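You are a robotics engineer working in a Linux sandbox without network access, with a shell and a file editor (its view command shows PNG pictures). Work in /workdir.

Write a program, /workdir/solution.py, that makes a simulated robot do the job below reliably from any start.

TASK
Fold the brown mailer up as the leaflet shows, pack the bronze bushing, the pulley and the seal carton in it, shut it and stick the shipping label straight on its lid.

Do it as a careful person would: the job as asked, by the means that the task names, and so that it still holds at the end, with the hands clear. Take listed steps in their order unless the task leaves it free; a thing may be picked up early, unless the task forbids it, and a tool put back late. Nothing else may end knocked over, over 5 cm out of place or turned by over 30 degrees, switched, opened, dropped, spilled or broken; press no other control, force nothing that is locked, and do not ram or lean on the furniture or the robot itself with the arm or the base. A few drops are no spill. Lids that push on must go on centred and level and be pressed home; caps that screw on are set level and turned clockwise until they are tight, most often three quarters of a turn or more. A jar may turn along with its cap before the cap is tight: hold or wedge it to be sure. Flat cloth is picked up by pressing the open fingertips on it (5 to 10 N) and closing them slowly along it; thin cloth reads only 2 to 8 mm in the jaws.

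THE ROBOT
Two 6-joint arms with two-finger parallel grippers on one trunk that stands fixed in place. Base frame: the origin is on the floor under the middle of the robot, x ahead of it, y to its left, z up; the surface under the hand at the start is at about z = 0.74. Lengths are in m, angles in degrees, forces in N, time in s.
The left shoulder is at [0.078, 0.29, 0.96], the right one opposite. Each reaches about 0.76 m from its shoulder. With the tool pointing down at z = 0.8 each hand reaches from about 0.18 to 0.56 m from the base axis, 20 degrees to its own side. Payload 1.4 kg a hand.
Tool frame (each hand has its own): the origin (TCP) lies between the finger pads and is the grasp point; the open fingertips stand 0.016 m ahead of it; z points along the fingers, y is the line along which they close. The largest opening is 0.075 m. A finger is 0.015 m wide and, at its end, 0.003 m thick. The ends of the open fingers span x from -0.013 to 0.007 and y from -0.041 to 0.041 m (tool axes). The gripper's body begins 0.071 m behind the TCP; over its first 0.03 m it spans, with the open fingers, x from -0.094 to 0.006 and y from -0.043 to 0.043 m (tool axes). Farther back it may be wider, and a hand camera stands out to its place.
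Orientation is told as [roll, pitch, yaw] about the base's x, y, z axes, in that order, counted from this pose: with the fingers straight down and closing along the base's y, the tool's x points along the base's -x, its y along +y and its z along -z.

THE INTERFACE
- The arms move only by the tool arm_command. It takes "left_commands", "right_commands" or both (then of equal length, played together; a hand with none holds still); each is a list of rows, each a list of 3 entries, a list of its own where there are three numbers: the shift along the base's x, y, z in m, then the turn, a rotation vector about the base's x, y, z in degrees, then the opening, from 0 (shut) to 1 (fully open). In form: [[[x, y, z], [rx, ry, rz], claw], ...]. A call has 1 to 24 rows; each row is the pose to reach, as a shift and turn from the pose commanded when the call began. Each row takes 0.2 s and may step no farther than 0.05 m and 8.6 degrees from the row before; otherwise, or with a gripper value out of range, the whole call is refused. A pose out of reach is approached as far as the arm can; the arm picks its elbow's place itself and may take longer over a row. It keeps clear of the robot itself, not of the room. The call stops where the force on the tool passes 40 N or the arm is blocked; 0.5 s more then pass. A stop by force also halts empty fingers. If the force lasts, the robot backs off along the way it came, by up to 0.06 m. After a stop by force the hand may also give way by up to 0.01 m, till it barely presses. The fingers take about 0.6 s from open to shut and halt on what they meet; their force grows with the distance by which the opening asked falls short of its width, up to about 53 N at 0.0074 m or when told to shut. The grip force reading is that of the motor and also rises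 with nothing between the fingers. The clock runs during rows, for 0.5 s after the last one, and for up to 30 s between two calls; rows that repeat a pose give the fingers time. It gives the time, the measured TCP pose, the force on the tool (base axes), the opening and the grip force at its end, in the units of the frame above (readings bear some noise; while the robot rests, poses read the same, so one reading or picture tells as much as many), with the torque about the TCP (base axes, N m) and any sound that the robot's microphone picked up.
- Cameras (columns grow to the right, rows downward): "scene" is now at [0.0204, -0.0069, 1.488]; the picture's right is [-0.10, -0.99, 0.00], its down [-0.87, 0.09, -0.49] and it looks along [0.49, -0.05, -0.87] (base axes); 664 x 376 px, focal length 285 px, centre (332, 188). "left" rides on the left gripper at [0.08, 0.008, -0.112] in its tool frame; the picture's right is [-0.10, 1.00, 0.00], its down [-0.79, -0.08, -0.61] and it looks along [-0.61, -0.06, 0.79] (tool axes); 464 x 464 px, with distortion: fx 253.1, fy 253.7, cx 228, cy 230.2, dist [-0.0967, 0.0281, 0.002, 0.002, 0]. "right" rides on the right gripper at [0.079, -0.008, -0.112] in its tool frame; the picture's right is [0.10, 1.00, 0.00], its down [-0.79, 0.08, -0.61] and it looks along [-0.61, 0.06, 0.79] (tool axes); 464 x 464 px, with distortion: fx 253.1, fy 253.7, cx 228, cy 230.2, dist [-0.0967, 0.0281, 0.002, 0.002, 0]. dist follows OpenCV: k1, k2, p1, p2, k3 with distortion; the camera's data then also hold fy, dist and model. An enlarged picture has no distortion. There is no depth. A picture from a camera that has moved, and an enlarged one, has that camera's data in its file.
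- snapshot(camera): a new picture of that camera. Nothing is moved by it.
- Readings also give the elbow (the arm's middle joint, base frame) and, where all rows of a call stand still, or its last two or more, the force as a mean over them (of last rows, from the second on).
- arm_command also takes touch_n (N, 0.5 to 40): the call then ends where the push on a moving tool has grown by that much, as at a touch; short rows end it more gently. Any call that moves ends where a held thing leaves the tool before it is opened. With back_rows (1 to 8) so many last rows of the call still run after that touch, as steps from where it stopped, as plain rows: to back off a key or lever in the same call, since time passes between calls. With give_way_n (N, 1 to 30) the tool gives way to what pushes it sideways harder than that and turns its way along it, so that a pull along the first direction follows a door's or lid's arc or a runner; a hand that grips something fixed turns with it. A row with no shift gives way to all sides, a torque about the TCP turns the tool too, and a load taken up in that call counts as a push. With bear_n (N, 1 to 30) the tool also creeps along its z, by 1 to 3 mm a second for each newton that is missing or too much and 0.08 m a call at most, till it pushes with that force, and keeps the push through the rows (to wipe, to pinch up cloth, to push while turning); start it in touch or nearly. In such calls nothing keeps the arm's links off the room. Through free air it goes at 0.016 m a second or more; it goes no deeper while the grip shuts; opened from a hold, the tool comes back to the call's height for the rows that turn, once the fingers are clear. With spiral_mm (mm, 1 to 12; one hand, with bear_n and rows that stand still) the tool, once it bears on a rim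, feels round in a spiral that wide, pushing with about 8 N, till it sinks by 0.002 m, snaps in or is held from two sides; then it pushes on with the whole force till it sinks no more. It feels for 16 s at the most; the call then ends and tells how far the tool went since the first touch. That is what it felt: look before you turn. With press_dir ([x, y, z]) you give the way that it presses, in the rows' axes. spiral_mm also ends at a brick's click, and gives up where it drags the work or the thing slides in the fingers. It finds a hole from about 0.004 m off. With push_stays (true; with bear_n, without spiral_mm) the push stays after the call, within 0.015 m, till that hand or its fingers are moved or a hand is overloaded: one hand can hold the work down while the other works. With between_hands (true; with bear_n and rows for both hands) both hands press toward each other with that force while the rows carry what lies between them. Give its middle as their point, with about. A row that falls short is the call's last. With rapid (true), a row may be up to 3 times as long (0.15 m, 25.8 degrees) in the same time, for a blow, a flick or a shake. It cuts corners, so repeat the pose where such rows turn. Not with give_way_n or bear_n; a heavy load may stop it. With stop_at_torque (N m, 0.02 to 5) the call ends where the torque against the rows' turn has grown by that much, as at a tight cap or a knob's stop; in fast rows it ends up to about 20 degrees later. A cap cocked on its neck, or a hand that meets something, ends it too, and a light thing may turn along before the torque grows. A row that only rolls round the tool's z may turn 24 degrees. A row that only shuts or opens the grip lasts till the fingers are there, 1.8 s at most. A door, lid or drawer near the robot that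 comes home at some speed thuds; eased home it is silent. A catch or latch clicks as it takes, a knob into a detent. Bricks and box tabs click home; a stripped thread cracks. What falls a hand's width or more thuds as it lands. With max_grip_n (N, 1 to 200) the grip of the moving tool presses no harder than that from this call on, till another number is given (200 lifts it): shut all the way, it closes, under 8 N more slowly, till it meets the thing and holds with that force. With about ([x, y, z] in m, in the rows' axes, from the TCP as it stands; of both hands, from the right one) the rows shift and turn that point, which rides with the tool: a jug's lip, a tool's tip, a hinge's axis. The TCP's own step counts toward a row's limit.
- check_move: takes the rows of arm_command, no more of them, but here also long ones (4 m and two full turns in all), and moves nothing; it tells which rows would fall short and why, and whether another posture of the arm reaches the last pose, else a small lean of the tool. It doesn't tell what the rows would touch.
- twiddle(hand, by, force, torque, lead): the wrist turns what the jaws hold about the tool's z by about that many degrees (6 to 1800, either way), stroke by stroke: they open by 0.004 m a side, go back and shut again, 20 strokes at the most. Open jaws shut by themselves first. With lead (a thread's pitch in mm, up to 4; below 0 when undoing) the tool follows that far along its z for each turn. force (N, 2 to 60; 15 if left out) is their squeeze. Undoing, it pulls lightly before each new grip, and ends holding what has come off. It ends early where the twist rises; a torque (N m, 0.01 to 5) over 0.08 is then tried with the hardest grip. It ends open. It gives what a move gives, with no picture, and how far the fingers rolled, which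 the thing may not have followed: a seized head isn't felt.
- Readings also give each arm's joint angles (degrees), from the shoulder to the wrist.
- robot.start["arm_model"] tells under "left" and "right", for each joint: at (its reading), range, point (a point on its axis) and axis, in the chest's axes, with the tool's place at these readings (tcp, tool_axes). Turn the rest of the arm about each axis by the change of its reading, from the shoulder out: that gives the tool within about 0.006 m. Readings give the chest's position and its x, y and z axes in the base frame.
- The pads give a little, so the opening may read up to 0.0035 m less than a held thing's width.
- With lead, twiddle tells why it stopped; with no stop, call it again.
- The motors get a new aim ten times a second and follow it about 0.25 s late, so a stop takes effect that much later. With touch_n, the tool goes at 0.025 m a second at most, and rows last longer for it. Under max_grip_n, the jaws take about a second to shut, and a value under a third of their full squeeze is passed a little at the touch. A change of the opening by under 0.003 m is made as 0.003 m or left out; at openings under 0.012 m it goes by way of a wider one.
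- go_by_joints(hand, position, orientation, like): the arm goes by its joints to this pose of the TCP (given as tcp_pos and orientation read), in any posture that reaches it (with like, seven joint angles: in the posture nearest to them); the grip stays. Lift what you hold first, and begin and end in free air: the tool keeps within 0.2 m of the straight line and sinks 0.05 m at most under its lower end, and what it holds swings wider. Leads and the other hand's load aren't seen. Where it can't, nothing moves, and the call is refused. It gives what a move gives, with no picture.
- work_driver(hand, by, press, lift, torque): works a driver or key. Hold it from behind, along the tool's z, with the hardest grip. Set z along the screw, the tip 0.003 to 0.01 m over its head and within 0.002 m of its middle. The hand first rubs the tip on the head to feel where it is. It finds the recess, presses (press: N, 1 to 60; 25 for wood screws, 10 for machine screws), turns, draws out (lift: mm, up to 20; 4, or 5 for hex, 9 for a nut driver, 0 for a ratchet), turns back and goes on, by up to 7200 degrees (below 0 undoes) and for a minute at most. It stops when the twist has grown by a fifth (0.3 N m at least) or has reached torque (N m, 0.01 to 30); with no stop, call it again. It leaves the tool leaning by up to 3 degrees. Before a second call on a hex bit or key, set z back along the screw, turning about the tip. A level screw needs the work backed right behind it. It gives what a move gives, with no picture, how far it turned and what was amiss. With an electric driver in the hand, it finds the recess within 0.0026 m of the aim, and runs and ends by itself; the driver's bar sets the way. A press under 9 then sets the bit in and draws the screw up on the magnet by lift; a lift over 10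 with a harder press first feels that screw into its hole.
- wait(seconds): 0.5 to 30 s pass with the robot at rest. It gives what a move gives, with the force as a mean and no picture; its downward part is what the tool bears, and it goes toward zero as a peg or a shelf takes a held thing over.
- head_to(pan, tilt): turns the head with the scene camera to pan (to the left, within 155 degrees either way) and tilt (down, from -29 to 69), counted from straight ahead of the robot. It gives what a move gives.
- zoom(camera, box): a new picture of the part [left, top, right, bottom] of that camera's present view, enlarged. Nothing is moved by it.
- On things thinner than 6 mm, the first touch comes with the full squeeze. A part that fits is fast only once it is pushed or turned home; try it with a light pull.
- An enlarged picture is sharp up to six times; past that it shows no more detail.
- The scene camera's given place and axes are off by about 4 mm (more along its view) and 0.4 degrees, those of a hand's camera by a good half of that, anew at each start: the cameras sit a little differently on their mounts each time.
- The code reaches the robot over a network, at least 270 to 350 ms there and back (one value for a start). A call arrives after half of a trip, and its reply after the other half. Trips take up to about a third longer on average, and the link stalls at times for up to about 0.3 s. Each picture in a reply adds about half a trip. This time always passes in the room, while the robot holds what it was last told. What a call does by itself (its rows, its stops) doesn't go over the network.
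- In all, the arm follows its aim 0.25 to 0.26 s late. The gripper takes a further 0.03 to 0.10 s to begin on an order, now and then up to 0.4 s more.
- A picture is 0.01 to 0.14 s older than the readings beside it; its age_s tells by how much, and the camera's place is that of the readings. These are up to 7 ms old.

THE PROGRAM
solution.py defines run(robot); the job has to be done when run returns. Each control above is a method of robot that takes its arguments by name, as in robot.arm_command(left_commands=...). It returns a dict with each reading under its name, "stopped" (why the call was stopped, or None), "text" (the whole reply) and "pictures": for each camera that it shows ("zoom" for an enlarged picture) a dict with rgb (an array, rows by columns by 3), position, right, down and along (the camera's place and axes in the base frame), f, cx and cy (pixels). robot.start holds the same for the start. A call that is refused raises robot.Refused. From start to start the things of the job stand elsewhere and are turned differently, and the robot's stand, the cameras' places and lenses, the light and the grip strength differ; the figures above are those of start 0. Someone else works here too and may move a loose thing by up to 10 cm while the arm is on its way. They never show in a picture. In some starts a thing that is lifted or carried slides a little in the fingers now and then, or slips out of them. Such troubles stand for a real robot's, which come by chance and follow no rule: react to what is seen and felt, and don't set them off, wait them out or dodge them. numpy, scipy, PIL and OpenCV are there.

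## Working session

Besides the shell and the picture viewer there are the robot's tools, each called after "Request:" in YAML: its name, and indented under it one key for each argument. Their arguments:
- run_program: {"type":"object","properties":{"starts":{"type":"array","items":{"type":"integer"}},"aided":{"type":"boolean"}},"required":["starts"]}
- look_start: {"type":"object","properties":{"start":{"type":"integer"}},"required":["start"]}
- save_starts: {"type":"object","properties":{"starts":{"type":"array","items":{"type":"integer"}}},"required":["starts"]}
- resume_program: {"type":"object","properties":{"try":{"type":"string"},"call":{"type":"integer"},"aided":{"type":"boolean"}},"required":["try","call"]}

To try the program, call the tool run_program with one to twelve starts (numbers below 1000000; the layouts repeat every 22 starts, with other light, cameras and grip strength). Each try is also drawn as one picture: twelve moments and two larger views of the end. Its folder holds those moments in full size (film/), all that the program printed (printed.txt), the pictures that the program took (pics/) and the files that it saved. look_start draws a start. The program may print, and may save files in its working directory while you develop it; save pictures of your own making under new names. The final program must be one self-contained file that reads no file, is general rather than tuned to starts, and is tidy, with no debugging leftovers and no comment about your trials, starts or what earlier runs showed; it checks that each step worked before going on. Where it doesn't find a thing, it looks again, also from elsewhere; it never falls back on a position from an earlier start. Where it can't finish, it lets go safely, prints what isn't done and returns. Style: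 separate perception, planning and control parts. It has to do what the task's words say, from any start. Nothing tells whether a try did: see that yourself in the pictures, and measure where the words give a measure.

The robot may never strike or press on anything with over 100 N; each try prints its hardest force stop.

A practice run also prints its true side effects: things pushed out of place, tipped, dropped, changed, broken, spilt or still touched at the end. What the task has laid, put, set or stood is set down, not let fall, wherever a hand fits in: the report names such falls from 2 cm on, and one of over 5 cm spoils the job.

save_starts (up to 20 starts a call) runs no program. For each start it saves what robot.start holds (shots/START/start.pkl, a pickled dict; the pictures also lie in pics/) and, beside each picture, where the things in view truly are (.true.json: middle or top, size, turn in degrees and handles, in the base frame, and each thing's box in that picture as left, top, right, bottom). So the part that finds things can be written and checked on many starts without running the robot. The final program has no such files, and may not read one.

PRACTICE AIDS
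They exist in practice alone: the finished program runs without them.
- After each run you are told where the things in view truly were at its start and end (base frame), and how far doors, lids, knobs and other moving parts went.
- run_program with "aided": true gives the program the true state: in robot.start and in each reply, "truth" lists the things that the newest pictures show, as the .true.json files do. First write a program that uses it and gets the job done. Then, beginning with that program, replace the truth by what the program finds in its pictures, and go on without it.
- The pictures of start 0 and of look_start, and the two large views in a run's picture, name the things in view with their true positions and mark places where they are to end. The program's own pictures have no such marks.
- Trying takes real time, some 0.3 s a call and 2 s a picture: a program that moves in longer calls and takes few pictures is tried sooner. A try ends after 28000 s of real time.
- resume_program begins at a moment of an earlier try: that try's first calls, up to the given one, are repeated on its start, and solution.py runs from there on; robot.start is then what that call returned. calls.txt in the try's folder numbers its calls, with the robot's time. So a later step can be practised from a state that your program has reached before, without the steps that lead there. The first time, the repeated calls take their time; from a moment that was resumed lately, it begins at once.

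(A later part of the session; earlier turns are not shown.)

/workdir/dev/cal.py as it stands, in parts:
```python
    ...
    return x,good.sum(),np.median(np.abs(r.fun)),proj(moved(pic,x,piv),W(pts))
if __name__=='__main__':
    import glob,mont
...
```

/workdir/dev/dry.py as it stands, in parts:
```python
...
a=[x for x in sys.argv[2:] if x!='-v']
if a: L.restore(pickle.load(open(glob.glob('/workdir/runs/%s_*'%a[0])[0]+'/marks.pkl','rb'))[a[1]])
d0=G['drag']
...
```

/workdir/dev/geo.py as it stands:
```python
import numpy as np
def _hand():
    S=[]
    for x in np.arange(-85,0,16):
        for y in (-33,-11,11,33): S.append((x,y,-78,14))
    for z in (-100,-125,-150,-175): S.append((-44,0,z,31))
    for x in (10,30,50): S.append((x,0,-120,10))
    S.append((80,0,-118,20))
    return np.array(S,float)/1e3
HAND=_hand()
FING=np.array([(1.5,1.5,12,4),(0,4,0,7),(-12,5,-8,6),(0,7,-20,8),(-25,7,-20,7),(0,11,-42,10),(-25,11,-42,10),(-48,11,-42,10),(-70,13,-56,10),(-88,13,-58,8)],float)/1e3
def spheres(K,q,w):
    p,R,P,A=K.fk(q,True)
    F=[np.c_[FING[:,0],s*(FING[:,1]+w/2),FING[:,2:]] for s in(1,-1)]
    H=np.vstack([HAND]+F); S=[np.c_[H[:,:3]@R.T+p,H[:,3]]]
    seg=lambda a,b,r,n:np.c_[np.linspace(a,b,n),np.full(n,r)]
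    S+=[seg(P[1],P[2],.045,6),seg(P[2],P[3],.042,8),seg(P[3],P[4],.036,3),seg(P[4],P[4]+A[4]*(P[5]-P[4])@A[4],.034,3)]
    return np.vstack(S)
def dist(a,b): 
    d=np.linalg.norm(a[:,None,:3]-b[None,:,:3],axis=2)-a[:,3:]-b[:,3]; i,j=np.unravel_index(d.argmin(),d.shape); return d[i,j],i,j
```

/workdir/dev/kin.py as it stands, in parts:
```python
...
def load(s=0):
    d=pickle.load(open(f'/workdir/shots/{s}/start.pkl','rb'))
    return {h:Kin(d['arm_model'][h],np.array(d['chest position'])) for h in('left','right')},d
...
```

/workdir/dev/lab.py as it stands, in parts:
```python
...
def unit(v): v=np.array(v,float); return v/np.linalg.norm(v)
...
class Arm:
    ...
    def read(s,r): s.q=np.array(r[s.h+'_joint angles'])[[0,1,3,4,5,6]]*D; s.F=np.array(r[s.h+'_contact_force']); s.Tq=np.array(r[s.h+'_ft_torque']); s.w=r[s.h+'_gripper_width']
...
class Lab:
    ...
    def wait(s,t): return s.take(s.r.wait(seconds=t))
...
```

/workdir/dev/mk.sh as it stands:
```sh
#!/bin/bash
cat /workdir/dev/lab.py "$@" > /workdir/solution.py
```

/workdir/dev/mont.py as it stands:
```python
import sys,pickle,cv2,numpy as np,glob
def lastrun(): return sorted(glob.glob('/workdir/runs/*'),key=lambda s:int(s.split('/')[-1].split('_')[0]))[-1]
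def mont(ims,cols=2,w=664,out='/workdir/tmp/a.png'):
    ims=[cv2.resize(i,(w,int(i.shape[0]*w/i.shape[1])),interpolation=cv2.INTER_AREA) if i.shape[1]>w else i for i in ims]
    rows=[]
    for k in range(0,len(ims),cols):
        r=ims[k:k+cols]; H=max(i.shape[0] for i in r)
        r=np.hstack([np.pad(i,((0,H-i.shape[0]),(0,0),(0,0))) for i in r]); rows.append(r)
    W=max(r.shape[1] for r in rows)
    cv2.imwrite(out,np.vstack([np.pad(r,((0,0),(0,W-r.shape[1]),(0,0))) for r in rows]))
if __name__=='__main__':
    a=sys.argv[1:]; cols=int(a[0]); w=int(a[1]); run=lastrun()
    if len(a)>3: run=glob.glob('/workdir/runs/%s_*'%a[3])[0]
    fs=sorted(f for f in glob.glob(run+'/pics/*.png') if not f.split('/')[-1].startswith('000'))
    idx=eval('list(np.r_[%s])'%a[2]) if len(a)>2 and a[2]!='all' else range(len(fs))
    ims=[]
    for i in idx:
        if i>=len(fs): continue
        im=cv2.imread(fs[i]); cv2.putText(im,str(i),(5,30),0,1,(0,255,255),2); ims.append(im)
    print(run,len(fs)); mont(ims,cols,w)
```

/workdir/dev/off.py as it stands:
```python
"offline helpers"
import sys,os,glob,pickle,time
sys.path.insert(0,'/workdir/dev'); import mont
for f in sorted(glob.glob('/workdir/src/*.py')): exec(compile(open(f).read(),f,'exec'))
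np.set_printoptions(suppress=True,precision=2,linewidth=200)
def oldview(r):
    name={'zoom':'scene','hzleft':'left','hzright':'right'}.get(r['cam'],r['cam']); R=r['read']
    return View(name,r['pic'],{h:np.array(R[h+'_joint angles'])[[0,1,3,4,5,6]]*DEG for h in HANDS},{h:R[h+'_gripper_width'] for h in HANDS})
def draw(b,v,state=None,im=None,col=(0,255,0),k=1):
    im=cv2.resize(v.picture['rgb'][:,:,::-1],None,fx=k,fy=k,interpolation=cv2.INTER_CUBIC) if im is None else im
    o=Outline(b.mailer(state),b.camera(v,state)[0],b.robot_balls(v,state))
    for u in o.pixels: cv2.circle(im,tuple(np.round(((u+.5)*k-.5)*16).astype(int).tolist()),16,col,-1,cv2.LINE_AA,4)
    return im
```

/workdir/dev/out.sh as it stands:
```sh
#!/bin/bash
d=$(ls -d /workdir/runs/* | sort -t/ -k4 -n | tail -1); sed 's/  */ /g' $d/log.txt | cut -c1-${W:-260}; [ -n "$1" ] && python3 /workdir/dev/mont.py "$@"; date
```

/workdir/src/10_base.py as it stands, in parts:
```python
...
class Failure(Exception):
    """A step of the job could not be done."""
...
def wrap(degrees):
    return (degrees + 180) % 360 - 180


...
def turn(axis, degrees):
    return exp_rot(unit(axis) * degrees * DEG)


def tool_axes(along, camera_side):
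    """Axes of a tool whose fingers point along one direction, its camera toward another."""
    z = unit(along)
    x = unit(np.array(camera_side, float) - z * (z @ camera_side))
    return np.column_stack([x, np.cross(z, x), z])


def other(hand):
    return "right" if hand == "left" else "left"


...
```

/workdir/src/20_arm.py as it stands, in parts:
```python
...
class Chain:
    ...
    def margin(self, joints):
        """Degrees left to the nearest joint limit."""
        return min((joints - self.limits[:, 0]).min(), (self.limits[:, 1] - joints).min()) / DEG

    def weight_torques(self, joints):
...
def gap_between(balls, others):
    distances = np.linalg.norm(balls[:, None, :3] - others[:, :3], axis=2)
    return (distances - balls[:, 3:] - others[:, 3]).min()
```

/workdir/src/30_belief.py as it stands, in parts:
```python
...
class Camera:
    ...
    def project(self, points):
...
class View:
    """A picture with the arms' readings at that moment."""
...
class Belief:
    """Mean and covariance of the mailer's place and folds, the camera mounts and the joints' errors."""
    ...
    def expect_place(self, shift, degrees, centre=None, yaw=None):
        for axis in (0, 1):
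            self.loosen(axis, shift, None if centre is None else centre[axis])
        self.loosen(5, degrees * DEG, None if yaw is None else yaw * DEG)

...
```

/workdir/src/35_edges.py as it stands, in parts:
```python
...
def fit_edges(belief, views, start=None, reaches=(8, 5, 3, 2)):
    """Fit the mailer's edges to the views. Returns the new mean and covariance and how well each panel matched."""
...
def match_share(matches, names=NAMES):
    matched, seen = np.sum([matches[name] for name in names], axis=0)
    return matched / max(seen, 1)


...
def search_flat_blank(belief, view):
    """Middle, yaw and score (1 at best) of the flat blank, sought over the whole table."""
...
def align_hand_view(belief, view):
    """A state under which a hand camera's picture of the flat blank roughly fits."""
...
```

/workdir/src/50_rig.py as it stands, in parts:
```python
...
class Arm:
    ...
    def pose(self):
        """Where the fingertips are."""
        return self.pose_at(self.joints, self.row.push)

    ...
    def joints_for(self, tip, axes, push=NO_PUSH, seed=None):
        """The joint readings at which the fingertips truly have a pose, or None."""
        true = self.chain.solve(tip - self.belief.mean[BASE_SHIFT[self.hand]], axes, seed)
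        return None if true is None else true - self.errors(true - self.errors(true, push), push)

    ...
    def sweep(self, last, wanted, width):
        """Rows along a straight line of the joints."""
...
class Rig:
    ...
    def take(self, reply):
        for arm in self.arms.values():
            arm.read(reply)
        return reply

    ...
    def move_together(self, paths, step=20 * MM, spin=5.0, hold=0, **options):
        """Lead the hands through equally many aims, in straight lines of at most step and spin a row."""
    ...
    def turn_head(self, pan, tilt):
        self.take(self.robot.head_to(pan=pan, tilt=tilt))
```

```bash
cd /workdir && cat > src/55_eyes.py <<'E'


# ======================================================================================
# Perception in action: taking the pictures that the estimate needs
# ======================================================================================


class Eyes:
    def __init__(self, rig, belief):
        self.rig, self.belief = rig, belief
        self.overview = None

    def survey(self, pan=0.0, tilt=56.0):
        self.rig.turn_head(pan, tilt)
        self.overview = self.rig.view("scene")
        return self.overview

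    def close_view(self, place, radius):
        """An enlarged picture of the scene round a place."""
        camera = self.belief.camera(self.overview)[0]
        size = np.array([camera.width, camera.height])
        half = min(camera.picture["f"] * radius / np.linalg.norm(place - camera.position), camera.height / 2)
        middle = np.clip(camera.project(place), half, size - half)
        return self.rig.view("scene", np.r_[middle - half, middle + half])

    def update(self, views, start=None, reaches=(8, 5, 3, 2)):
        """Take views into the estimate if the mailer's edges fit them. Returns the share that fitted."""
        mean, cov, matches = fit_edges(self.belief, views, start, reaches)
        if match_share(matches) > 0.6:
            self.belief.mean, self.belief.cov = mean, cov
        return match_share(matches)

    def find_flat_blank(self, near):
        view = self.close_view(near, 0.27)
        _, centre, yaw = search_flat_blank(self.belief, view)
        self.belief.expect_place(0.02, 5, centre, yaw)
        return self.update([view]) > 0.6

    def calibrate_with(self, hand):
        view = self.rig.view(hand)
        return self.update([view], align_hand_view(self.belief, view), (5, 3, 2)) > 0.6
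E
cat > src/60_plans.py <<'E'


# ======================================================================================
# Planning
# ======================================================================================


def rest_aim(hand, width=0.0):
    """Out of the scene camera's way."""
    side = CHAINS[hand].side
    return Aim(np.array([0.26, 0.50 * side, 0.96]), turn(UP, 20 * side) @ DOWN, width)


def ready_aim(hand, width=0.0):
    return Aim(np.array([0.30, 0.32 * CHAINS[hand].side, 0.95]), DOWN, width)


def leaning(toward, lean, camera_side):
    """Axes of a tool whose wrist leans from the vertical toward a level direction."""
    level = unit([toward[0], toward[1], 0])
    return turn(np.cross(UP, level), lean) @ tool_axes(-UP, unit([camera_side[0], camera_side[1], 0]))


def free_sweep(arm, start, end, other_balls, floor):
    """Whether an arm stays above a height and off the other one between two sets of joint angles."""
    for joints in np.linspace(start, end, 8):
        balls = arm.chain.balls(joints, 0.0)
        if (balls[:, 2] - balls[:, 3]).min() < floor or gap_between(balls, other_balls) < 0.05:
            return False
    return True


def calibration_aims(arm, other_arm, mailer, count):
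    """Poses from which a hand's camera sees the flat blank, with the joints set as differently as may be."""
    random, options = np.random.default_rng(0), []
    other_balls = other_arm.chain.balls(other_arm.joints, other_arm.width)
    for _ in range(150):
        axes = leaning(random.normal(size=2), random.uniform(0, 55), random.normal(size=2))
        gaze = axes @ [-0.61, 0, 0.79]
        tip = mailer.at(0, 25, 0) - random.uniform(0.2, 0.27) * gaze + axes @ (FINGERTIP - HAND_CAMERA)
        joints = arm.joints_for(tip, axes) if gaze[2] < -0.65 and tip[2] > TABLE_Z + 0.1 else None
        if joints is not None and arm.chain.margin(joints) > 8:
            options.append((joints, Aim(tip, axes)))
    visited, aims = [arm.joints], []
    while options and len(aims) < count:
        novelty = [min(np.linalg.norm((joints - seen) * [1, 1, 1, 1, 1.5, 0.5]) for seen in visited) for joints, _ in options]
        joints, aim = options.pop(int(np.argmax(novelty)))
        if all(free_sweep(arm, joints, end, other_balls, TABLE_Z + 0.09) for end in (visited[-1], visited[0])):
            visited.append(joints)
            aims.append(aim)
    return aims


TURNING_POINT = np.array([0.0, 35.0, 0.0])  # the middle of the flat blank's outline, in mm


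def slide_paths(mailer, spots, middle, yaw, force):
    """Aims with which two fingertips pressed on spots of the card carry its turning point to a place and yaw."""
    start, swing = mailer.at(*TURNING_POINT), wrap(yaw - mailer.yaw)
    shift = np.r_[middle - start[:2], 0]
    count = max(2, int(abs(swing) / 10) + 1)
    paths = {}
    for hand, spot in spots.items():
        tips = np.array([start + share * shift + turn(UP, share * swing) @ (spot - start) for share in np.linspace(0, 1, count + 1)])
        to_base = CHAINS[hand].base - tips.mean(0)
        reach = np.linalg.norm((tips - CHAINS[hand].base)[:, :2], axis=1).max()
        axes = leaning(to_base, np.interp(reach, [0.42, 0.62], [10, 42]), to_base)
        drags = np.gradient(tips, axis=0)
        drags = 0.65 * force * drags / np.maximum(np.linalg.norm(drags, axis=1), 2 * MM)[:, None]
        paths[hand] = [Aim(tip, axes, 0.0, drag - force * UP) for tip, drag in zip(tips, drags)]
    return paths
E
cat > src/70_steps.py <<'E'


# ======================================================================================
# The job, step by step
# ======================================================================================


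class Job:
    def __init__(self, robot):
        self.belief = Belief()
        self.rig = Rig(robot, self.belief)
        self.eyes = Eyes(self.rig, self.belief)

    @property
    def mailer(self):
        return self.belief.mailer()

    def get_bearings(self):
        self.rig.swing({hand: rest_aim(hand) for hand in HANDS})
        _, centre, _ = search_flat_blank(self.belief, self.eyes.survey())
        if not self.eyes.find_flat_blank(np.r_[centre, TABLE_Z]):
            raise Failure("the flat mailer was not found")
        for hand in HANDS:
            self.rig.swing({hand: ready_aim(hand)})
            for aim in calibration_aims(self.rig.arms[hand], self.rig.arms[other(hand)], self.mailer, 6):
                self.rig.swing({hand: aim}, hold=3)
                self.eyes.calibrate_with(hand)
            self.rig.swing({hand: ready_aim(hand)})
            self.rig.swing({hand: rest_aim(hand)})

    def slide(self, middle, yaw, force=6.0):
        mailer = self.mailer
        pivot = mailer.at(*TURNING_POINT + [0, 0, CARD / MM])
        across = turn(UP, -wrap(yaw - mailer.yaw) / 2) @ [0, 0.1, 0]
        paths = slide_paths(mailer, {"left": pivot + across, "right": pivot - across}, middle, yaw, force)
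        rig = self.rig
        rig.swing({hand: Aim(path[0].tip + 0.1 * UP, path[0].axes, 0.0) for hand, path in paths.items()})
        rig.move_together({hand: [Aim(path[0].tip + 0.012 * UP)] for hand, path in paths.items()})
        rig.move_together({hand: [Aim(path[0].tip), Aim(push=-force * UP)] for hand, path in paths.items()}, step=5 * MM, hold=1)
        rig.move_together(paths, step=12 * MM, hold=1)
        rig.move_together({hand: [Aim(push=-force * UP), Aim(), Aim(path[-1].tip + 0.1 * UP)] for hand, path in paths.items()})
        rig.swing({hand: ready_aim(hand) for hand in HANDS})
        self.eyes.find_flat_blank(np.r_[middle, TABLE_Z])
E
cat > dev/wrap.py <<'E'


# ---------------------------------------------------------------- development wrapper
import pickle, time, traceback, inspect
np.set_printoptions(suppress=True, precision=1, linewidth=220)
_log = open('log.txt', 'w')
def log(*a): print(*a, file=_log, flush=True)
SHORT = lambda k: ''.join(w[0] for w in k.replace('brown mailer ', '').replace('lid wing','Wing').replace('wall top','Top').replace('outer wall','Outer').replace('inner wall','Inner').split())
class Dev:
    n = 0; truth = {}; now = {}; marks = {}; views = []; job = None; last = None; npic = 0
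class Proxy:
    def __init__(s, robot): s._r = robot; s.start = robot.start; s.note(robot.start)
    def note(s, r):
        Dev.last = r
        for t in r.get('truth') or []: Dev.truth[t['name']] = t
        Dev.now = {t['name'].replace('brown mailer ', ''): t['now'] for t in r.get('truth') or [] if 'now' in t}
    def __getattr__(s, name):
        def call(**kw):
            r = getattr(s._r, name)(**kw); Dev.n += 1; s.note(r)
            ex = {k: v for k, v in r.items() if not k.startswith(('left_', 'right_', 'chest', 'head', 'truth', 'pict', 'text', 'time', 'left joints', 'right joints')) and v is not None}
            if ex: log('   #%d EXTRA' % Dev.n, ex)
            return r
        return call
def viewdata(v, rgb=True): return (v.name, {k: x for k, x in v.picture.items() if rgb or k != 'rgb'}, v.joints, v.widths)
def snapshot_state(job):
    ov = job.eyes.overview
    return pickle.dumps(dict(n=Dev.n, truth=Dev.truth, belief=job.belief.__dict__, rows={h: tuple(a.row) for h, a in job.rig.arms.items()},
        reads={h: (a.joints, a.width) for h, a in job.rig.arms.items()}, overview=ov and viewdata(ov, False),
        job={k: v for k, v in job.__dict__.items() if k not in ('belief', 'rig', 'eyes')}))
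def restore_state(job, blob):
    d = pickle.loads(blob); Dev.n = d['n']; Dev.truth = {**d['truth'], **Dev.truth}; job.belief.__dict__.update(d['belief']); job.__dict__.update(d['job'])
    for h, a in job.rig.arms.items(): a.row = Row(*d['rows'][h]); a.joints, a.width = d['reads'][h]
    if d['overview']:
        n, p, j, w = d['overview']; job.eyes.overview = View(n, dict(p, rgb=np.zeros((376, 664, 3), np.uint8)), j, w)
def mark(name=None):
    Dev.marks[str(Dev.n)] = snapshot_state(Dev.job)
    if name: Dev.marks[name] = Dev.marks[str(Dev.n)]; log('MARK', name, Dev.n)
_play, _view, _update = Rig.play, Rig.view, Eyes.update
def play(s, rows, hold=0, **o):
    try: return _play(s, rows, hold, **o)
    finally:
        mark()
        if getattr(Dev, 'trace', False): ang(); [show(h) for h in rows]
def view(s, name, box=None):
    v = _view(s, name, box); Dev.views.append(dict(view=viewdata(v), n=Dev.n, prior=pickle.dumps(Dev.job.belief.__dict__), truth=Dev.last.get('truth'))); Dev.npic += 1; return v
def update(s, views, *a, **k):
    r = _update(s, views, *a, **k); M = s.belief.mailer()
    Dev.views[-1]['post'] = pickle.dumps(s.belief.__dict__)
    log('  #%d pic%d %s fit %.2f' % (Dev.n, Dev.npic - 1, views[0].name, r), M.origin[:2] * 1e3, '%.1f' % M.yaw, {SHORT(k): round(v) for k, v in M.angles.items() if abs(v) > 1}); return r
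Rig.play, Rig.view, Eyes.update = play, view, update
def show(h, tag=''):
    a = Dev.job.rig.arms[h]; M = Dev.job.mailer; p = a.pose()[0]
    log('    ', tag, h[0], 'tip', M.axes.T @ (p - M.origin) * 1e3, 'lag', M.axes.T @ (a.aim().tip - p) * 1e3, 'F', M.axes.T @ a.force, 'w %.1f' % (a.width * 1e3))
def ang(tag=''):
    m = Dev.truth.get('brown mailer')
    if m: log('  #%d' % Dev.n, tag, m['centre'], m['yaw'], m['tilt'], {SHORT(k): round(v) for k, v in sorted(Dev.now.items()) if abs(v) > 1})
def peek(x=0, y=20, z=40, r=0.2): return Dev.job.eyes.close_view(Dev.job.mailer.at(x, y, z), r)
def run(robot):
    if 'left_tcp_pos' not in robot.start: robot.start.update({k: v for k, v in pickle.load(open('/workdir/shots/0/start.pkl', 'rb')).items() if k != 'truth'})
    job = Dev.job = Job(Proxy(robot)); t = time.time()
    if 'RESUME' in globals(): restore_state(job, RESUME)
    try: exp(job)
    except Exception:
        log(traceback.format_exc()[-900:]); ang('failed'); peek()
    finally:
        pickle.dump(Dev.views, open('views.pkl', 'wb')); pickle.dump(Dev.marks, open('marks.pkl', 'wb')); log('calls', Dev.n, 'real %.0f s' % (time.time() - t))
E
mkdir -p old && mv dev/e[0-9]*.py dev/lab.py dev/steps.py dev/dry.py dev/cal*.py dev/mk.sh dev/geo.py old/ && cat > dev/mk.py <<'E'
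"python3 dev/mk.py exp.py [RUN MARK]: builds solution.py for an experiment"
import sys,glob,pickle
def source(exp): return ''.join(open(f).read() for f in sorted(glob.glob('/workdir/src/*.py')))+open('/workdir/dev/wrap.py').read()+open('/workdir/dev/x.py').read()+open(exp).read()
def blob(run,mark):
    d=(glob.glob('/workdir/runs/%s_*'%run)+glob.glob('/workdir/runs/%s'%run))[0]; return d,pickle.load(open(d+'/marks.pkl','rb'))[mark]
if __name__=='__main__':
    s=source(sys.argv[1])
    if len(sys.argv)>2:
        d,b=blob(*sys.argv[2:4]); s+='\nRESUME='+repr(b)+'\n'; print(d.split('/')[-1],'call',pickle.loads(b)['n'])
    compile(s,'solution.py','exec'); open('/workdir/solution.py','w').write(s)
E
touch dev/x.py; cat > dev/e1.py <<'E'
def exp(job):
    job.get_bearings(); ang(); mark('cal')
    b=job.belief
    for h in HANDS: log(b.mean[OFFSETS[h]]/DEG,b.mean[BASE_SHIFT[h]]/MM)
    Dev.trace=True
    job.slide(np.array([0.38,0.09]),job.mailer.yaw+45); mark('s1')
    job.slide(np.array([0.38,0.09]),0); mark('s2')
E
python3 dev/mk.py dev/e1.py
```

```text
(no output)
```

Request:
run_program:
  starts: [5]
  aided: true

```text
start 5: the program ran to its end; ended at 68 s after 29 calls; force stops 0; side effects: none; picture: runs/023_start5/film.png
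truly, at the start (base frame, m): brown mailer middle [0.353, 0.16, 0.741], turned -91.0 degrees; bronze bushing middle [0.293, 0.471, 0.749], turned 61.0 degrees; brown mailer inside top [0.357, 0.16, 0.743], turned -91.0 degrees; pulley middle [0.457, 0.446, 0.748], turned 45.0 degrees; seal carton middle [0.604, 0.357, 0.748], turned 109.0 degrees; shipping label middle [0.375, -0.267, 0.815], turned -94.0 degrees; label feeder middle [0.423, -0.27, 0.777], turned -94.0 degrees; brown mailer left front ear middle [0.274, 0.275, 0.741], turned to -0.0 degrees (shut 90.0, open 0.0); brown mailer left outer wall middle [0.356, 0.285, 0.741], turned to -0.0 degrees (shut 90.0, open 0.0); brown mailer left wall top middle [0.357, 0.32, 0.741], turned to -0.0 degrees (shut 90.0, open 0.0); brown mailer left inner wall middle [0.358, 0.354, 0.741], turned to -0.0 degrees (shut 90.0, open 0.0); brown mailer front wall middle [0.27, 0.162, 0.741], turned to 0.0 degrees (shut 90.0, open 0.0); brown mailer left back ear middle [0.437, 0.271, 0.741], turned to 0.0 degrees (shut 90.0, open 0.0); brown mailer back wall middle [0.436, 0.158, 0.741], turned to -0.0 degrees (shut 90.0, open 0.0); brown mailer right front ear middle [0.269, 0.05, 0.741], turned to -0.0 degrees (shut 90.0, open 0.0); brown mailer left lid wing middle [0.52, 0.261, 0.741], turned to 0.0 degrees (shut 90.0, open 0.0)
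truly, at the end (base frame, m): brown mailer middle [0.321, 0.053, 0.742], turned -35.0 degrees; bronze bushing middle [0.293, 0.471, 0.749], turned 61.0 degrees; brown mailer inside top [0.323, 0.056, 0.743], turned -35.0 degrees; pulley middle [0.457, 0.446, 0.748], turned 45.0 degrees; seal carton middle [0.604, 0.357, 0.748], turned 109.0 degrees; shipping label middle [0.375, -0.267, 0.815], turned -94.0 degrees; label feeder middle [0.423, -0.27, 0.777], turned -94.0 degrees; brown mailer left lid wing middle [0.329, 0.248, 0.742], turned to 0.0 degrees (shut 90.0, open 0.0); brown mailer left back ear middle [0.276, 0.184, 0.742], turned to 0.0 degrees (shut 90.0, open 0.0); brown mailer tuck flap middle [0.46, 0.251, 0.742], turned to 0.0 degrees (shut 90.0, open 0.0); brown mailer lid middle [0.415, 0.187, 0.742], turned to 0.0 degrees (shut 90.0, open 0.0); brown mailer left wall top middle [0.19, 0.145, 0.742], turned to 0.0 degrees (shut 90.0, open 0.0); brown mailer left inner wall middle [0.162, 0.164, 0.742], turned to 0.0 degrees (shut 90.0, open 0.0); brown mailer left outer wall middle [0.219, 0.125, 0.742], turned to 0.0 degrees (shut 90.0, open 0.0); brown mailer back wall middle [0.369, 0.121, 0.742], turned to -0.0 degrees (shut 90.0, open 0.0); brown mailer right front ear middle [0.366, -0.079, 0.742], turned to 0.0 degrees (shut 90.0, open 0.0)
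truly, parts that move: brown mailer left front ear turns from 90 (shut) to 0 (open) degrees: -0 at the start, -0 to -0 on the way, 0 at the end; brown mailer left outer wall turns from 90 (shut) to 0 (open) degrees: -0 at the start, -0 to -0 on the way, 0 at the end; brown mailer left wall top turns from 90 (shut) to 0 (open) degrees: -0 at the start, -0 to -0 on the way, 0 at the end; brown mailer left inner wall turns from 90 (shut) to 0 (open) degrees: -0 at the start, -0 to -0 on the way, 0 at the end; brown mailer front wall turns from 90 (shut) to 0 (open) degrees: 0 at the start, 0 to 0 on the way, 0 at the end; brown mailer left back ear turns from 90 (shut) to 0 (open) degrees: 0 at the start, 0 to 0 on the way, 0 at the end; brown mailer back wall turns from 90 (shut) to 0 (open) degrees: -0 at the start, -0 to -0 on the way, -0 at the end; brown mailer right front ear turns from 90 (shut) to 0 (open) degrees: -0 at the start, -0 to -0 on the way, 0 at the end
```

```bash
cd /workdir && dev/out.sh 4 420 all
```

```text
 #3 EXTRA {'taken': ''}
 #4 EXTRA {'2.27 times; it has an f, cx and cy of its own': ''}
 #4 pic1 scene fit 1.00 [356.6 167.2] -91.4 {}
 #8 EXTRA {'taken': ''}
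 #8 pic2 left fit 0.95 [358.8 163.9] -91.4 {}
 #10 EXTRA {'taken': ''}
 #10 pic3 left fit 0.91 [361.9 165.3] -91.5 {}
 #15 [0.353, 0.16, 0.741] -91.0 0 {}
MARK cal 15
[-0.9 -1.9 0.3 -3.2 -1.1 -1.7] [-6.7 1.4 -1.5]
[0. 0. 0. 0. 0. 0.] [0. 0. 0.]
 #16 [0.353, 0.16, 0.741] -91.0 0 {}
 l tip [-89.6 66.9 103.8] lag [-3.8 3.8 -1. ] F [0.9 0.1 1.2] w 0.0
 r tip [ 97.1 -5.8 102.5] lag [-3.7 5. 0.3] F [ 3.4 -1.9 -0.4] w 0.0
 #17 [0.353, 0.16, 0.741] -91.0 0 {}
 l tip [-91.4 62.3 13.4] lag [-2. 8.5 1.4] F [0.8 0.4 1. ] w 0.0
 r tip [95.8 -5.8 14.5] lag [-2.4 5.1 0.3] F [-0.2 0.2 1.2] w 0.0
 #18 [0.353, 0.16, 0.741] -91.0 0 {}
 l tip [-90.4 65.6 6.3] lag [-3. 5.2 -3.5] F [-0.2 -0. 11.1] w 0.0
 r tip [99. -8.5 -5.3] lag [-5.7 7.8 8.1] F [-1.3 -0.1 6.2] w 0.0
 #19 [0.365, 0.063, 0.742] -49.0 0 {}
 l tip [ -9.3 -11.2 6.9] lag [-7.3 -9.4 -4.1] F [-1. 4.4 7.6] w 0.0
 r tip [175.2 60.6 -7.2] lag [-9.1 0.2 10. ] F [ 0.5 -5.3 3.2] w 0.0
 #20 [0.364, 0.064, 0.741] -49.0 0 {}
 l tip [-14.8 -16.9 103.5] lag [-1.7 -3.8 -0.7] F [ 0.4 -0.3 -1.2] w 0.0
 r tip [164.5 65.7 101.6] lag [ 1.6 -4.9 1.2] F [-0.8 0.5 -1. ] w 0.0
 #21 [0.364, 0.064, 0.741] -49.0 0 {}
 l tip [-155.1 -67.4 210.1] lag [ 2.1 1.3 -0.1] F [-0.4 -0.8 -1.5] w 0.0
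 r tip [488. -44.8 212.5] lag [-1.3 -4.1 -2.5] F [0. 2.5 0.7] w 0.0
 #22 EXTRA {'2.25 times; it has an f, cx and cy of its own': ''}
 #22 pic4 scene fit 0.97 [373.1 67.1] -49.3 {}
MARK s1 22
 #23 [0.364, 0.064, 0.741] -49.0 0 {}
 l tip [-42.7 122.8 102.9] lag [ 1. 3.1 -0.2] F [-4. -1.8 -0.1] w 0.0
 r tip [ 40.1 -60.5 102.5] lag [1.6 4.6 0.3] F [ 0. -2.9 0.2] w 0.0
 #24 [0.364, 0.064, 0.741] -49.0 0 {}
 l tip [-45.8 121.7 12.8] lag [4. 4.2 2. ] F [0.3 0.2 0.4] w 0.0
 r tip [ 40.1 -60.1 14.8] lag [ 1.6 4.2 -0. ] F [ 0.5 -0.4 0.7] w 0.0
 #25 [0.364, 0.064, 0.742] -49.0 0 {}
 l tip [-41.3 123.6 7.3] lag [-0.4 2.2 -4.5] F [-0.5 -0.5 10.8] w 0.0
 r tip [ 40.2 -66. -3.4] lag [ 1.5 10.1 6.2] F [-0.2 -1.1 5.9] w 0.0
 #26 [0.322, 0.053, 0.742] -35.0 0 {}
 l tip [-103.9 50.2 6.9] lag [-5.1 -2.5 -4.1] F [2.5 4.6 7.1] w 0.0
 r tip [90. 5. -5.5] lag [ -6.8 -12.4 8.3] F [-0.3 -3.7 1.9] w 0.0
 #27 [0.321, 0.053, 0.742] -35.0 0 {}
 l tip [-104.8 50. 104. ] lag [-4.2 -2.3 -1.2] F [-0.3 -0.2 -1.4] w 0.0
 r tip [87. -4. 98.6] lag [-3.7 -3.3 4.2] F [ 0.6 -0. -1.4] w 0.0
 #28 [0.321, 0.053, 0.742] -35.0 0 {}
 l tip [-240.4 111.9 211.1] lag [ 0.9 -2.5 -1.1] F [ 0.1 0.2 -1.8] w 0.0
 r tip [ 247.9 -301.7 212.4] lag [-1.9 -5.9 -2.4] F [1.9 1.6 1.4] w 0.0
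 #29 EXTRA {'2.25 times; it has an f, cx and cy of its own': ''}
 #29 pic5 scene fit 0.86 [329.7 55.6] -35.1 {}
MARK s2 29
calls 29 real 55 s
/workdir/runs/023_start5 6
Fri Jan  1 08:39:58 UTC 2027
```

```bash
cd /workdir && sed -i "s/and v is not None}/and v is not None and v != ''}/" dev/wrap.py && cat > tmp/fr.py <<'E'
exec(open('/workdir/dev/off.py').read())
run=glob.glob('/workdir/runs/%s*'%sys.argv[1])[0]
M=pickle.load(open(run+'/marks.pkl','rb')); ds=[pickle.loads(M[k]) for k in M if k.isdigit()]
for h in HANDS:
    last=None
    for d in ds:
        r=Row(*d['rows'][h]); q=d['reads'][h][0]
        if last is not None and np.allclose(last,r.command): continue
        last=r.command
        if np.abs(r.push).max()>0: continue
        print(h[0],d['n'],np.round(q/DEG).astype(int),'lag',(r.command-q)/DEG,'s',np.round(r.sliding,1),'tau',CHAINS[h].weight_torques(q)[1:5])
E
python3 tmp/fr.py 023; python3 -c "
import cv2,glob
for f in sorted(glob.glob('/workdir/runs/023_start5/pics/*.png')): print(f[-16:],cv2.imread(f).shape)"
```

```text
l 1 [-42  10  94  76  90 -21] lag [ 0.1   1.16 -1.8  -0.31 -0.75 -1.05] s [-1.  1. -1. -1. -1. -1.] tau [ 6.58  5.1   0.15 -0.01]
l 5 [ -4   2 104  73  90  -5] lag [ 0.17 -1.15  0.85 -0.84  0.05  1.02] s [ 1. -1.  1. -1. -1.  1.] tau [5.46 5.11 0.17 0.  ]
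l 7 [ 40  31 104  54 121 -75] lag [ 0.06  1.09 -0.96 -0.1   0.65 -0.63] s [ 1.  1. -1. -1.  1. -1.] tau [ 8.35  4.2  -0.06 -0.35]
l 9 [ 29  39  87  67 108 -95] lag [-0.08  1.14 -0.83  0.73 -0.83 -0.59] s [-1.  1. -1.  1. -1. -1.] tau [ 9.5   4.37 -0.21 -0.22]
l 11 [ -2   6 102  76  92  -3] lag [-0.68 -1.04  0.8   0.26 -1.01  1.38] s [-1. -1.  1.  1. -1.  1.] tau [ 5.79  4.96  0.03 -0.02]
l 12 [-40  14  91  79  91 -19] lag [-0.07  1.02 -0.74  0.39 -0.7  -0.9 ] s [-1.  1. -1.  1. -1. -1.] tau [ 6.89  4.97  0.02 -0.02]
l 16 [ 8 30 95 50 90 -4] lag [-0.36  1.52  0.11 -0.72 -0.39  0.2 ] s [ 1.  1.  1. -1. -1.  1.] tau [ 8.97  4.94  0.32 -0.  ]
l 17 [  8  39 103  33  90  -4] lag [-0.16  1.2  -0.1  -1.25 -0.39  0.2 ] s [ 1.  1.  1. -1. -1.  1.] tau [ 9.32  4.17  0.29 -0.  ]
l 20 [ 23  16 115  42  93  11] lag [ 0.1  -0.88 -0.66  1.33  0.45  0.22] s [ 0.7 -1.  -1.   1.   1.   0.8] tau [ 6.95  4.77  0.36 -0.03]
l 21 [ -3   6 103  76  91  -2] lag [ 0.12 -0.74 -0.9   0.46 -0.71 -0.42] s [-1. -1. -1.  1. -1. -1.] tau [ 5.74  4.96  0.03 -0.02]
l 23 [18 34 88 52 91  0] lag [-0.02  1.06 -0.59 -0.98 -0.32  0.29] s [ 1.  1. -1. -1. -1.  1.] tau [ 9.64  5.02  0.32 -0.01]
l 24 [18 43 96 36 91  0] lag [ 0.08  0.84  0.42 -1.23 -0.32  0.19] s [ 1.  1.  1. -1. -1.  1.] tau [ 9.93  4.35  0.3  -0.01]
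l 27 [ 24  15 116  42  92   5] lag [ 0.18 -0.62 -0.88  1.68  0.42  0.29] s [ 0.8 -1.  -1.   1.   1.   0.9] tau [ 6.83  4.78  0.37 -0.02]
l 28 [ -3   6 102  76  91  -2] lag [ 0.16 -1.31 -0.06  0.17 -0.6  -0.15] s [-1. -1. -1.  1. -1. -1.] tau [ 5.81  4.96  0.03 -0.02]
r 1 [-42  11  93  76  90 -21] lag [-0.3   0.46 -0.4   0.29 -0.45 -0.85] s [-1.  1. -1.  1. -1. -1.] tau [ 6.7   5.11  0.16 -0.01]
r 13 [ -4   3 104  73  90  -4] lag [-0.23 -1.25  0.95 -0.74  0.05  0.72] s [ 1. -1.  1. -1. -1.  1.] tau [5.48 5.11 0.17 0.  ]
r 15 [-42  11  93  75  90 -21] lag [-0.    0.86 -1.2   1.09 -0.34 -1.05] s [-1.  1. -1.  1. -1. -1.] tau [ 6.65  5.12  0.18 -0.01]
r 16 [52 38 79 43 92  6] lag [-0.03  1.88 -2.01 -0.37  0.51  0.78] s [ 1.  1. -1. -1.  1.  1.] tau [10.62  5.54  0.73 -0.02]
r 17 [52 47 85 28 92  6] lag [-0.13  1.09  0.64 -1.61  0.41  0.38] s [ 1.  1.  1. -1.  1.  1.] tau [11.03  5.07  0.71 -0.02]
r 20 [39 37 82 40 88 -6] lag [ 0.11 -1.18 -0.86  1.85 -0.52 -0.15] s [-0.4 -1.  -1.   1.  -1.  -0.8] tau [10.45  5.55  0.78  0.02]
r 21 [ -4   2 104  72  90  -4] lag [-0.03 -0.75  1.05  0.86  0.35  0.52] s [-1. -1.  1.  1.  1.  1.] tau [ 5.45  5.16  0.21 -0.  ]
r 23 [45 29 94 39 91  3] lag [ 0.03  0.67  0.11 -2.19  0.73  0.67] s [ 1.  1. -1. -1.  1.  1.] tau [ 9.29  5.34  0.67 -0.01]
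r 24 [ 46  38 102  22  91   3] lag [-0.07  0.89  1.09 -1.97  0.43  0.37] s [ 1.  1.  1. -1.  1.  1.] tau [ 9.71  4.68  0.68 -0.01]
r 27 [39 39 79 42 89 -2] lag [ 0.25 -1.31 -1.28  2.14 -0.43 -0.13] s [-0.9 -1.  -1.   1.  -1.  -0.9] tau [10.67  5.54  0.74  0.01]
r 28 [ -3   2 104  72  90  -3] lag [-0.83 -1.15  1.45  0.76  0.25 -1.48] s [-1. -1.  1.  1.  1. -1.] tau [ 5.51  5.15  0.21 -0.  ]
ics/000_left.png (464, 464, 3)
cs/000_right.png (464, 464, 3)
cs/000_scene.png (376, 664, 3)
cs/003_scene.png (376, 664, 3)
ics/004_zoom.png (376, 664, 3)
ics/009_left.png (464, 464, 3)
ics/011_left.png (464, 464, 3)
ics/028_zoom.png (376, 664, 3)
ics/038_zoom.png (376, 664, 3)
```

View /workdir/tmp/a.png

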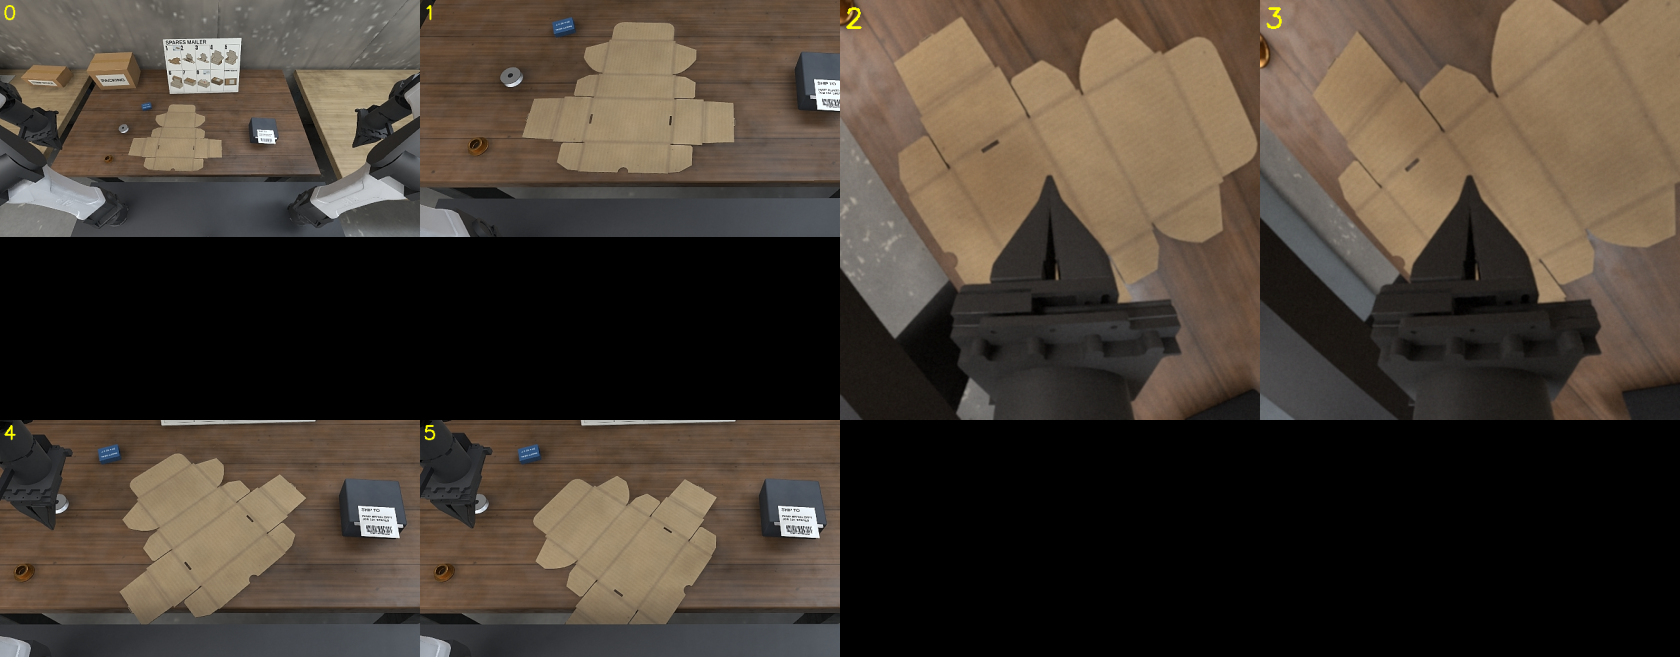

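```bash
cd /workdir && cat > dev/e2.py <<'E'
def exp(job):
    rig=job.rig; np.set_printoptions(precision=2)
    rig.swing({h:ready_aim(h) for h in HANDS})
    for pose in ([10,25,90,60,90,0],[10,40,95,0,70,30]):
        q0=np.radians(pose)
        rig.play({h:rig.arms[h].sweep(rig.arms[h].row,q0-np.radians([0,8,8,0,0,0]),0) for h in HANDS},hold=3)
        for js in ([3,4,5],[0,1,2]):
          for speed in (0.5,1.5,3):
            for sg in (1,-1):
                rows={}
                for h in HANDS:
                    a=rig.arms[h]; d=np.zeros(6); d[js]=sg*speed*DEG*(1 if js[0] else 0.5); r=a.row; rows[h]=[]
                    for k in range(6): w=r.wanted+d; r=Row(w,w,0,NO_PUSH,np.zeros(6)); rows[h].append(r)
                rig.play(rows); out={h:[(rig.arms[h].row.command-rig.arms[h].joints)[js]/DEG] for h in HANDS}; t0=Dev.last['time_s']; ts=[]
                for k in range(2):
                    rig.take(rig.robot.wait(seconds=0.5)); ts.append(round(Dev.last['time_s']-t0,2))
                    for h in HANDS: out[h].append((rig.arms[h].row.command-rig.arms[h].joints)[js]/DEG)
                log(js,speed*sg,ts,*out['left'],'|',*out['right'])
        log(CHAINS['left'].weight_torques(q0))
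E
python3 dev/mk.py dev/e2.py
```

```text
(no output)
```

Request:
run_program:
  starts: [5]

```text
start 5: the program ran to its end; ended at 121 s after 75 calls; force stops 0; side effects: none; picture: runs/024_start5/film.png
truly, at the start (base frame, m): brown mailer middle [0.353, 0.16, 0.741], turned -91.0 degrees; bronze bushing middle [0.293, 0.471, 0.749], turned 61.0 degrees; brown mailer inside top [0.357, 0.16, 0.743], turned -91.0 degrees; pulley middle [0.457, 0.446, 0.748], turned 45.0 degrees; seal carton middle [0.604, 0.357, 0.748], turned 109.0 degrees; shipping label middle [0.375, -0.267, 0.815], turned -94.0 degrees; label feeder middle [0.423, -0.27, 0.777], turned -94.0 degrees; brown mailer left front ear middle [0.274, 0.275, 0.741], turned to -0.0 degrees (shut 90.0, open 0.0); brown mailer left outer wall middle [0.356, 0.285, 0.741], turned to -0.0 degrees (shut 90.0, open 0.0); brown mailer left wall top middle [0.357, 0.32, 0.741], turned to -0.0 degrees (shut 90.0, open 0.0); brown mailer left inner wall middle [0.358, 0.354, 0.741], turned to -0.0 degrees (shut 90.0, open 0.0); brown mailer front wall middle [0.27, 0.162, 0.741], turned to 0.0 degrees (shut 90.0, open 0.0); brown mailer left back ear middle [0.437, 0.271, 0.741], turned to 0.0 degrees (shut 90.0, open 0.0); brown mailer back wall middle [0.436, 0.158, 0.741], turned to -0.0 degrees (shut 90.0, open 0.0); brown mailer right front ear middle [0.269, 0.05, 0.741], turned to -0.0 degrees (shut 90.0, open 0.0); brown mailer left lid wing middle [0.52, 0.261, 0.741], turned to 0.0 degrees (shut 90.0, open 0.0)
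truly, at the end (base frame, m): brown mailer middle [0.353, 0.16, 0.741], turned -91.0 degrees; bronze bushing middle [0.293, 0.471, 0.749], turned 61.0 degrees; brown mailer inside top [0.357, 0.16, 0.743], turned -91.0 degrees; pulley middle [0.457, 0.446, 0.748], turned 45.0 degrees; seal carton middle [0.604, 0.357, 0.748], turned 109.0 degrees; shipping label middle [0.375, -0.267, 0.815], turned -94.0 degrees; brown mailer tuck flap middle [0.595, 0.154, 0.741], turned to -0.0 degrees (shut 90.0, open 0.0); brown mailer lid middle [0.517, 0.156, 0.741], turned to -0.0 degrees (shut 90.0, open 0.0); brown mailer right lid wing middle [0.515, 0.051, 0.741], turned to 0.0 degrees (shut 90.0, open 0.0); leaflet middle [0.811, 0.032, 0.873], turned -88.0 degrees; brown mailer left lid wing middle [0.52, 0.261, 0.741], turned to 0.0 degrees (shut 90.0, open 0.0); brown mailer back wall middle [0.436, 0.158, 0.741], turned to -0.0 degrees (shut 90.0, open 0.0); brown mailer right back ear middle [0.432, 0.046, 0.741], turned to 0.0 degrees (shut 90.0, open 0.0); label feeder middle [0.423, -0.27, 0.777], turned -94.0 degrees; brown mailer left back ear middle [0.437, 0.271, 0.741], turned to 0.0 degrees (shut 90.0, open 0.0); brown mailer right outer wall middle [0.35, 0.035, 0.741], turned to -0.0 degrees (shut 90.0, open 0.0)
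truly, parts that move: brown mailer left front ear turns from 90 (shut) to 0 (open) degrees: -0 at the start, -0 to -0 on the way, -0 at the end; brown mailer left outer wall turns from 90 (shut) to 0 (open) degrees: -0 at the start, -0 to -0 on the way, -0 at the end; brown mailer left wall top turns from 90 (shut) to 0 (open) degrees: -0 at the start, -0 to -0 on the way, -0 at the end; brown mailer left inner wall turns from 90 (shut) to 0 (open) degrees: -0 at the start, -0 to -0 on the way, -0 at the end; brown mailer front wall turns from 90 (shut) to 0 (open) degrees: 0 at the start, 0 to 0 on the way, 0 at the end; brown mailer left back ear turns from 90 (shut) to 0 (open) degrees: 0 at the start, 0 to 0 on the way, 0 at the end; brown mailer back wall turns from 90 (shut) to 0 (open) degrees: -0 at the start, -0 to -0 on the way, -0 at the end; brown mailer right front ear turns from 90 (shut) to 0 (open) degrees: -0 at the start, -0 to -0 on the way, -0 at the end
```

```bash
cd /workdir && dev/out.sh
```

```text
[3, 4, 5] 0.5 [1.4, 2.7] [0.9 0.7 0.7] [0.9 0.6 0.7] [0.9 0.6 0.7] | [0.8 0.6 0.9] [0.5 0.6 0.8] [0.5 0.6 0.8]
[3, 4, 5] -0.5 [1.3, 2.6] [-0.7 -0.8 -0.6] [-0.4 -0.7 -0.4] [-0.4 -0.7 -0.4] | [-0.9 -0.5 -0.8] [-0.8 -0.4 -0.6] [-0.7 -0.4 -0.6]
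[3, 4, 5] 1.5 [1.3, 2.7] [1. 1.1 1. ] [0.9 0.8 0.8] [0.9 0.8 0.8] | [1.2 1.1 0.7] [0.8 0.4 0.3] [0.8 0.4 0.3]
[3, 4, 5] -1.5 [1.3, 2.7] [-1.3 -0.9 -0.7] [-1.1 -0.7 -0.4] [-1.1 -0.7 -0.4] | [-0.9 -0.9 -0.9] [-0.5 -0.5 -0.4] [-0.5 -0.5 -0.4]
[3, 4, 5] 3 [1.4, 2.7] [1.4 1.5 1. ] [0.9 1. 0.5] [0.9 1. 0.5] | [1.2 1.4 1.1] [0.5 0.8 0.4] [0.5 0.8 0.4]
[3, 4, 5] -3 [1.3, 2.6] [-1.5 -1.4 -1.3] [-0.9 -0.8 -0.6] [-0.9 -0.8 -0.6] | [-1.4 -1. -1.1] [-1.2 -0.4 -0.5] [-1.2 -0.4 -0.5]
[0, 1, 2] 0.5 [1.4, 2.7] [0.2 0.9 0.9] [0.1 0.9 0.9] [0.1 0.9 0.9] | [0.2 1.2 0.1] [0.2 1.2 0.1] [0.2 1.2 0.1]
[0, 1, 2] -0.5 [1.3, 2.6] [-0.3 -0.5 -0.7] [-0.3 -0.5 -0.7] [-0.3 -0.5 -0.6] | [-0.4 -0.3 -0.8] [-0.4 -0.3 -0.8] [-0.4 -0.3 -0.8]
[0, 1, 2] 1.5 [1.3, 2.6] [0.1 1.2 0.1] [0.1 1.2 0.1] [0.1 1.1 0.1] | [-0. 1.3 0.2] [-0. 1.3 0. ] [-0. 1.3 0. ]
[0, 1, 2] -1.5 [1.3, 2.6] [-0.3 -1.2 -1.2] [-0.3 -1.2 -1.2] [-0.3 -1.1 -1.1] | [-0.4 -1.2 -1.1] [-0.4 -1.2 -1. ] [-0.4 -1.1 -1. ]
[0, 1, 2] 3 [1.3, 2.6] [0.4 0.8 1. ] [0.3 0.5 1. ] [0.3 0.5 1. ] | [0.3 0.8 1. ] [0.3 0.8 1. ] [0.3 0.8 0.9]
[0, 1, 2] -3 [1.3, 2.7] [-0.1 -1.4 -0.2] [-0.1 -1.4 -0.2] [-0.1 -1.4 -0.2] | [ 0.1 -0.4 -2.1] [ 0.1 -0.4 -1.8] [ 0.1 -0.4 -1.7]
[ 0. 8.6 5.15 0.3 0. -0. ]
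[3, 4, 5] 0.5 [1.3, 2.6] [1. 0.6 0.5] [0.9 0.5 0.4] [0.9 0.5 0.4] | [0.9 0.6 0.7] [0.8 0.5 0.7] [0.8 0.5 0.6]
[3, 4, 5] -0.5 [1.3, 2.6] [-1.6 -0.7 -0.6] [-1.5 -0.6 -0.5] [-1.5 -0.6 -0.5] | [-1.5 -0.8 -0.6] [-1.4 -0.7 -0.5] [-1.4 -0.7 -0.4]
[3, 4, 5] 1.5 [1.4, 2.7] [0.7 0.9 0.8] [0.2 0.5 0.4] [0.2 0.5 0.4] | [1.4 0.5 0.7] [1.1 0.1 0.4] [1.1 0.1 0.4]
[3, 4, 5] -1.5 [1.3, 2.7] [-1.8 -0.8 -0.7] [-1.8 -0.6 -0.3] [-1.8 -0.6 -0.3] | [-1.1 -0.9 -0.8] [-1. -0.6 -0.5] [-1. -0.6 -0.5]
[3, 4, 5] 3 [1.4, 2.7] [0.8 0.6 0.9] [0.7 0.5 0.7] [0.7 0.5 0.7] | [1.3 0.5 0.5] [0.6 0.3 0.4] [0.6 0.3 0.4]
[3, 4, 5] -3 [1.3, 2.6] [-1.2 -1.4 -1.2] [-0.8 -0.8 -0.5] [-0.7 -0.8 -0.5] | [-1.6 -1.5 -1.3] [-1. -1. -0.8] [-1. -1. -0.8]
[0, 1, 2] 0.5 [1.3, 2.7] [0.3 1.3 0.5] [0.3 1.2 0.5] [0.3 1.2 0.5] | [0.3 1.3 0.6] [0.3 1.2 0.6] [0.3 1.2 0.6]
[0, 1, 2] -0.5 [1.3, 2.7] [-0.4 -0.3 -0.3] [-0.3 -0.3 -0.3] [-0.3 -0.3 -0.3] | [-0.3 -0.2 -0.9] [-0.3 -0.2 -0.9] [-0.3 -0.2 -0.9]
[0, 1, 2] 1.5 [1.3, 2.7] [0.2 1.5 0.5] [0.2 1.5 0.4] [0.2 1.5 0.4] | [0.1 1.1 1.1] [0.1 1.1 1.1] [0.1 1. 1.1]
[0, 1, 2] -1.5 [1.4, 2.7] [-0.1 -1.4 -1.1] [-0.1 -1.3 -1.1] [-0.1 -1.3 -1.1] | [-0.3 -1.3 -1.3] [-0.3 -1.3 -1.3] [-0.2 -1.3 -1.3]
[0, 1, 2] 3 [1.4, 2.7] [0.1 0.9 0.9] [-0. 0.9 0.8] [-0. 0.9 0.8] | [0.2 1.4 0.2] [0.2 1.4 0.1] [0.1 1.3 0.1]
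[0, 1, 2] -3 [1.4, 2.7] [-0.5 -1.7 -0.8] [-0.4 -1.7 -0.8] [-0.4 -1.7 -0.8] | [ 0.3 -1.7 -1. ] [ 0.3 -1.7 -0.9] [ 0.3 -1.7 -0.9]
[ 0. 10.78 5.53 1.3 0.17 -0.02]
calls 75 real 62 s
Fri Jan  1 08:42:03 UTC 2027
```

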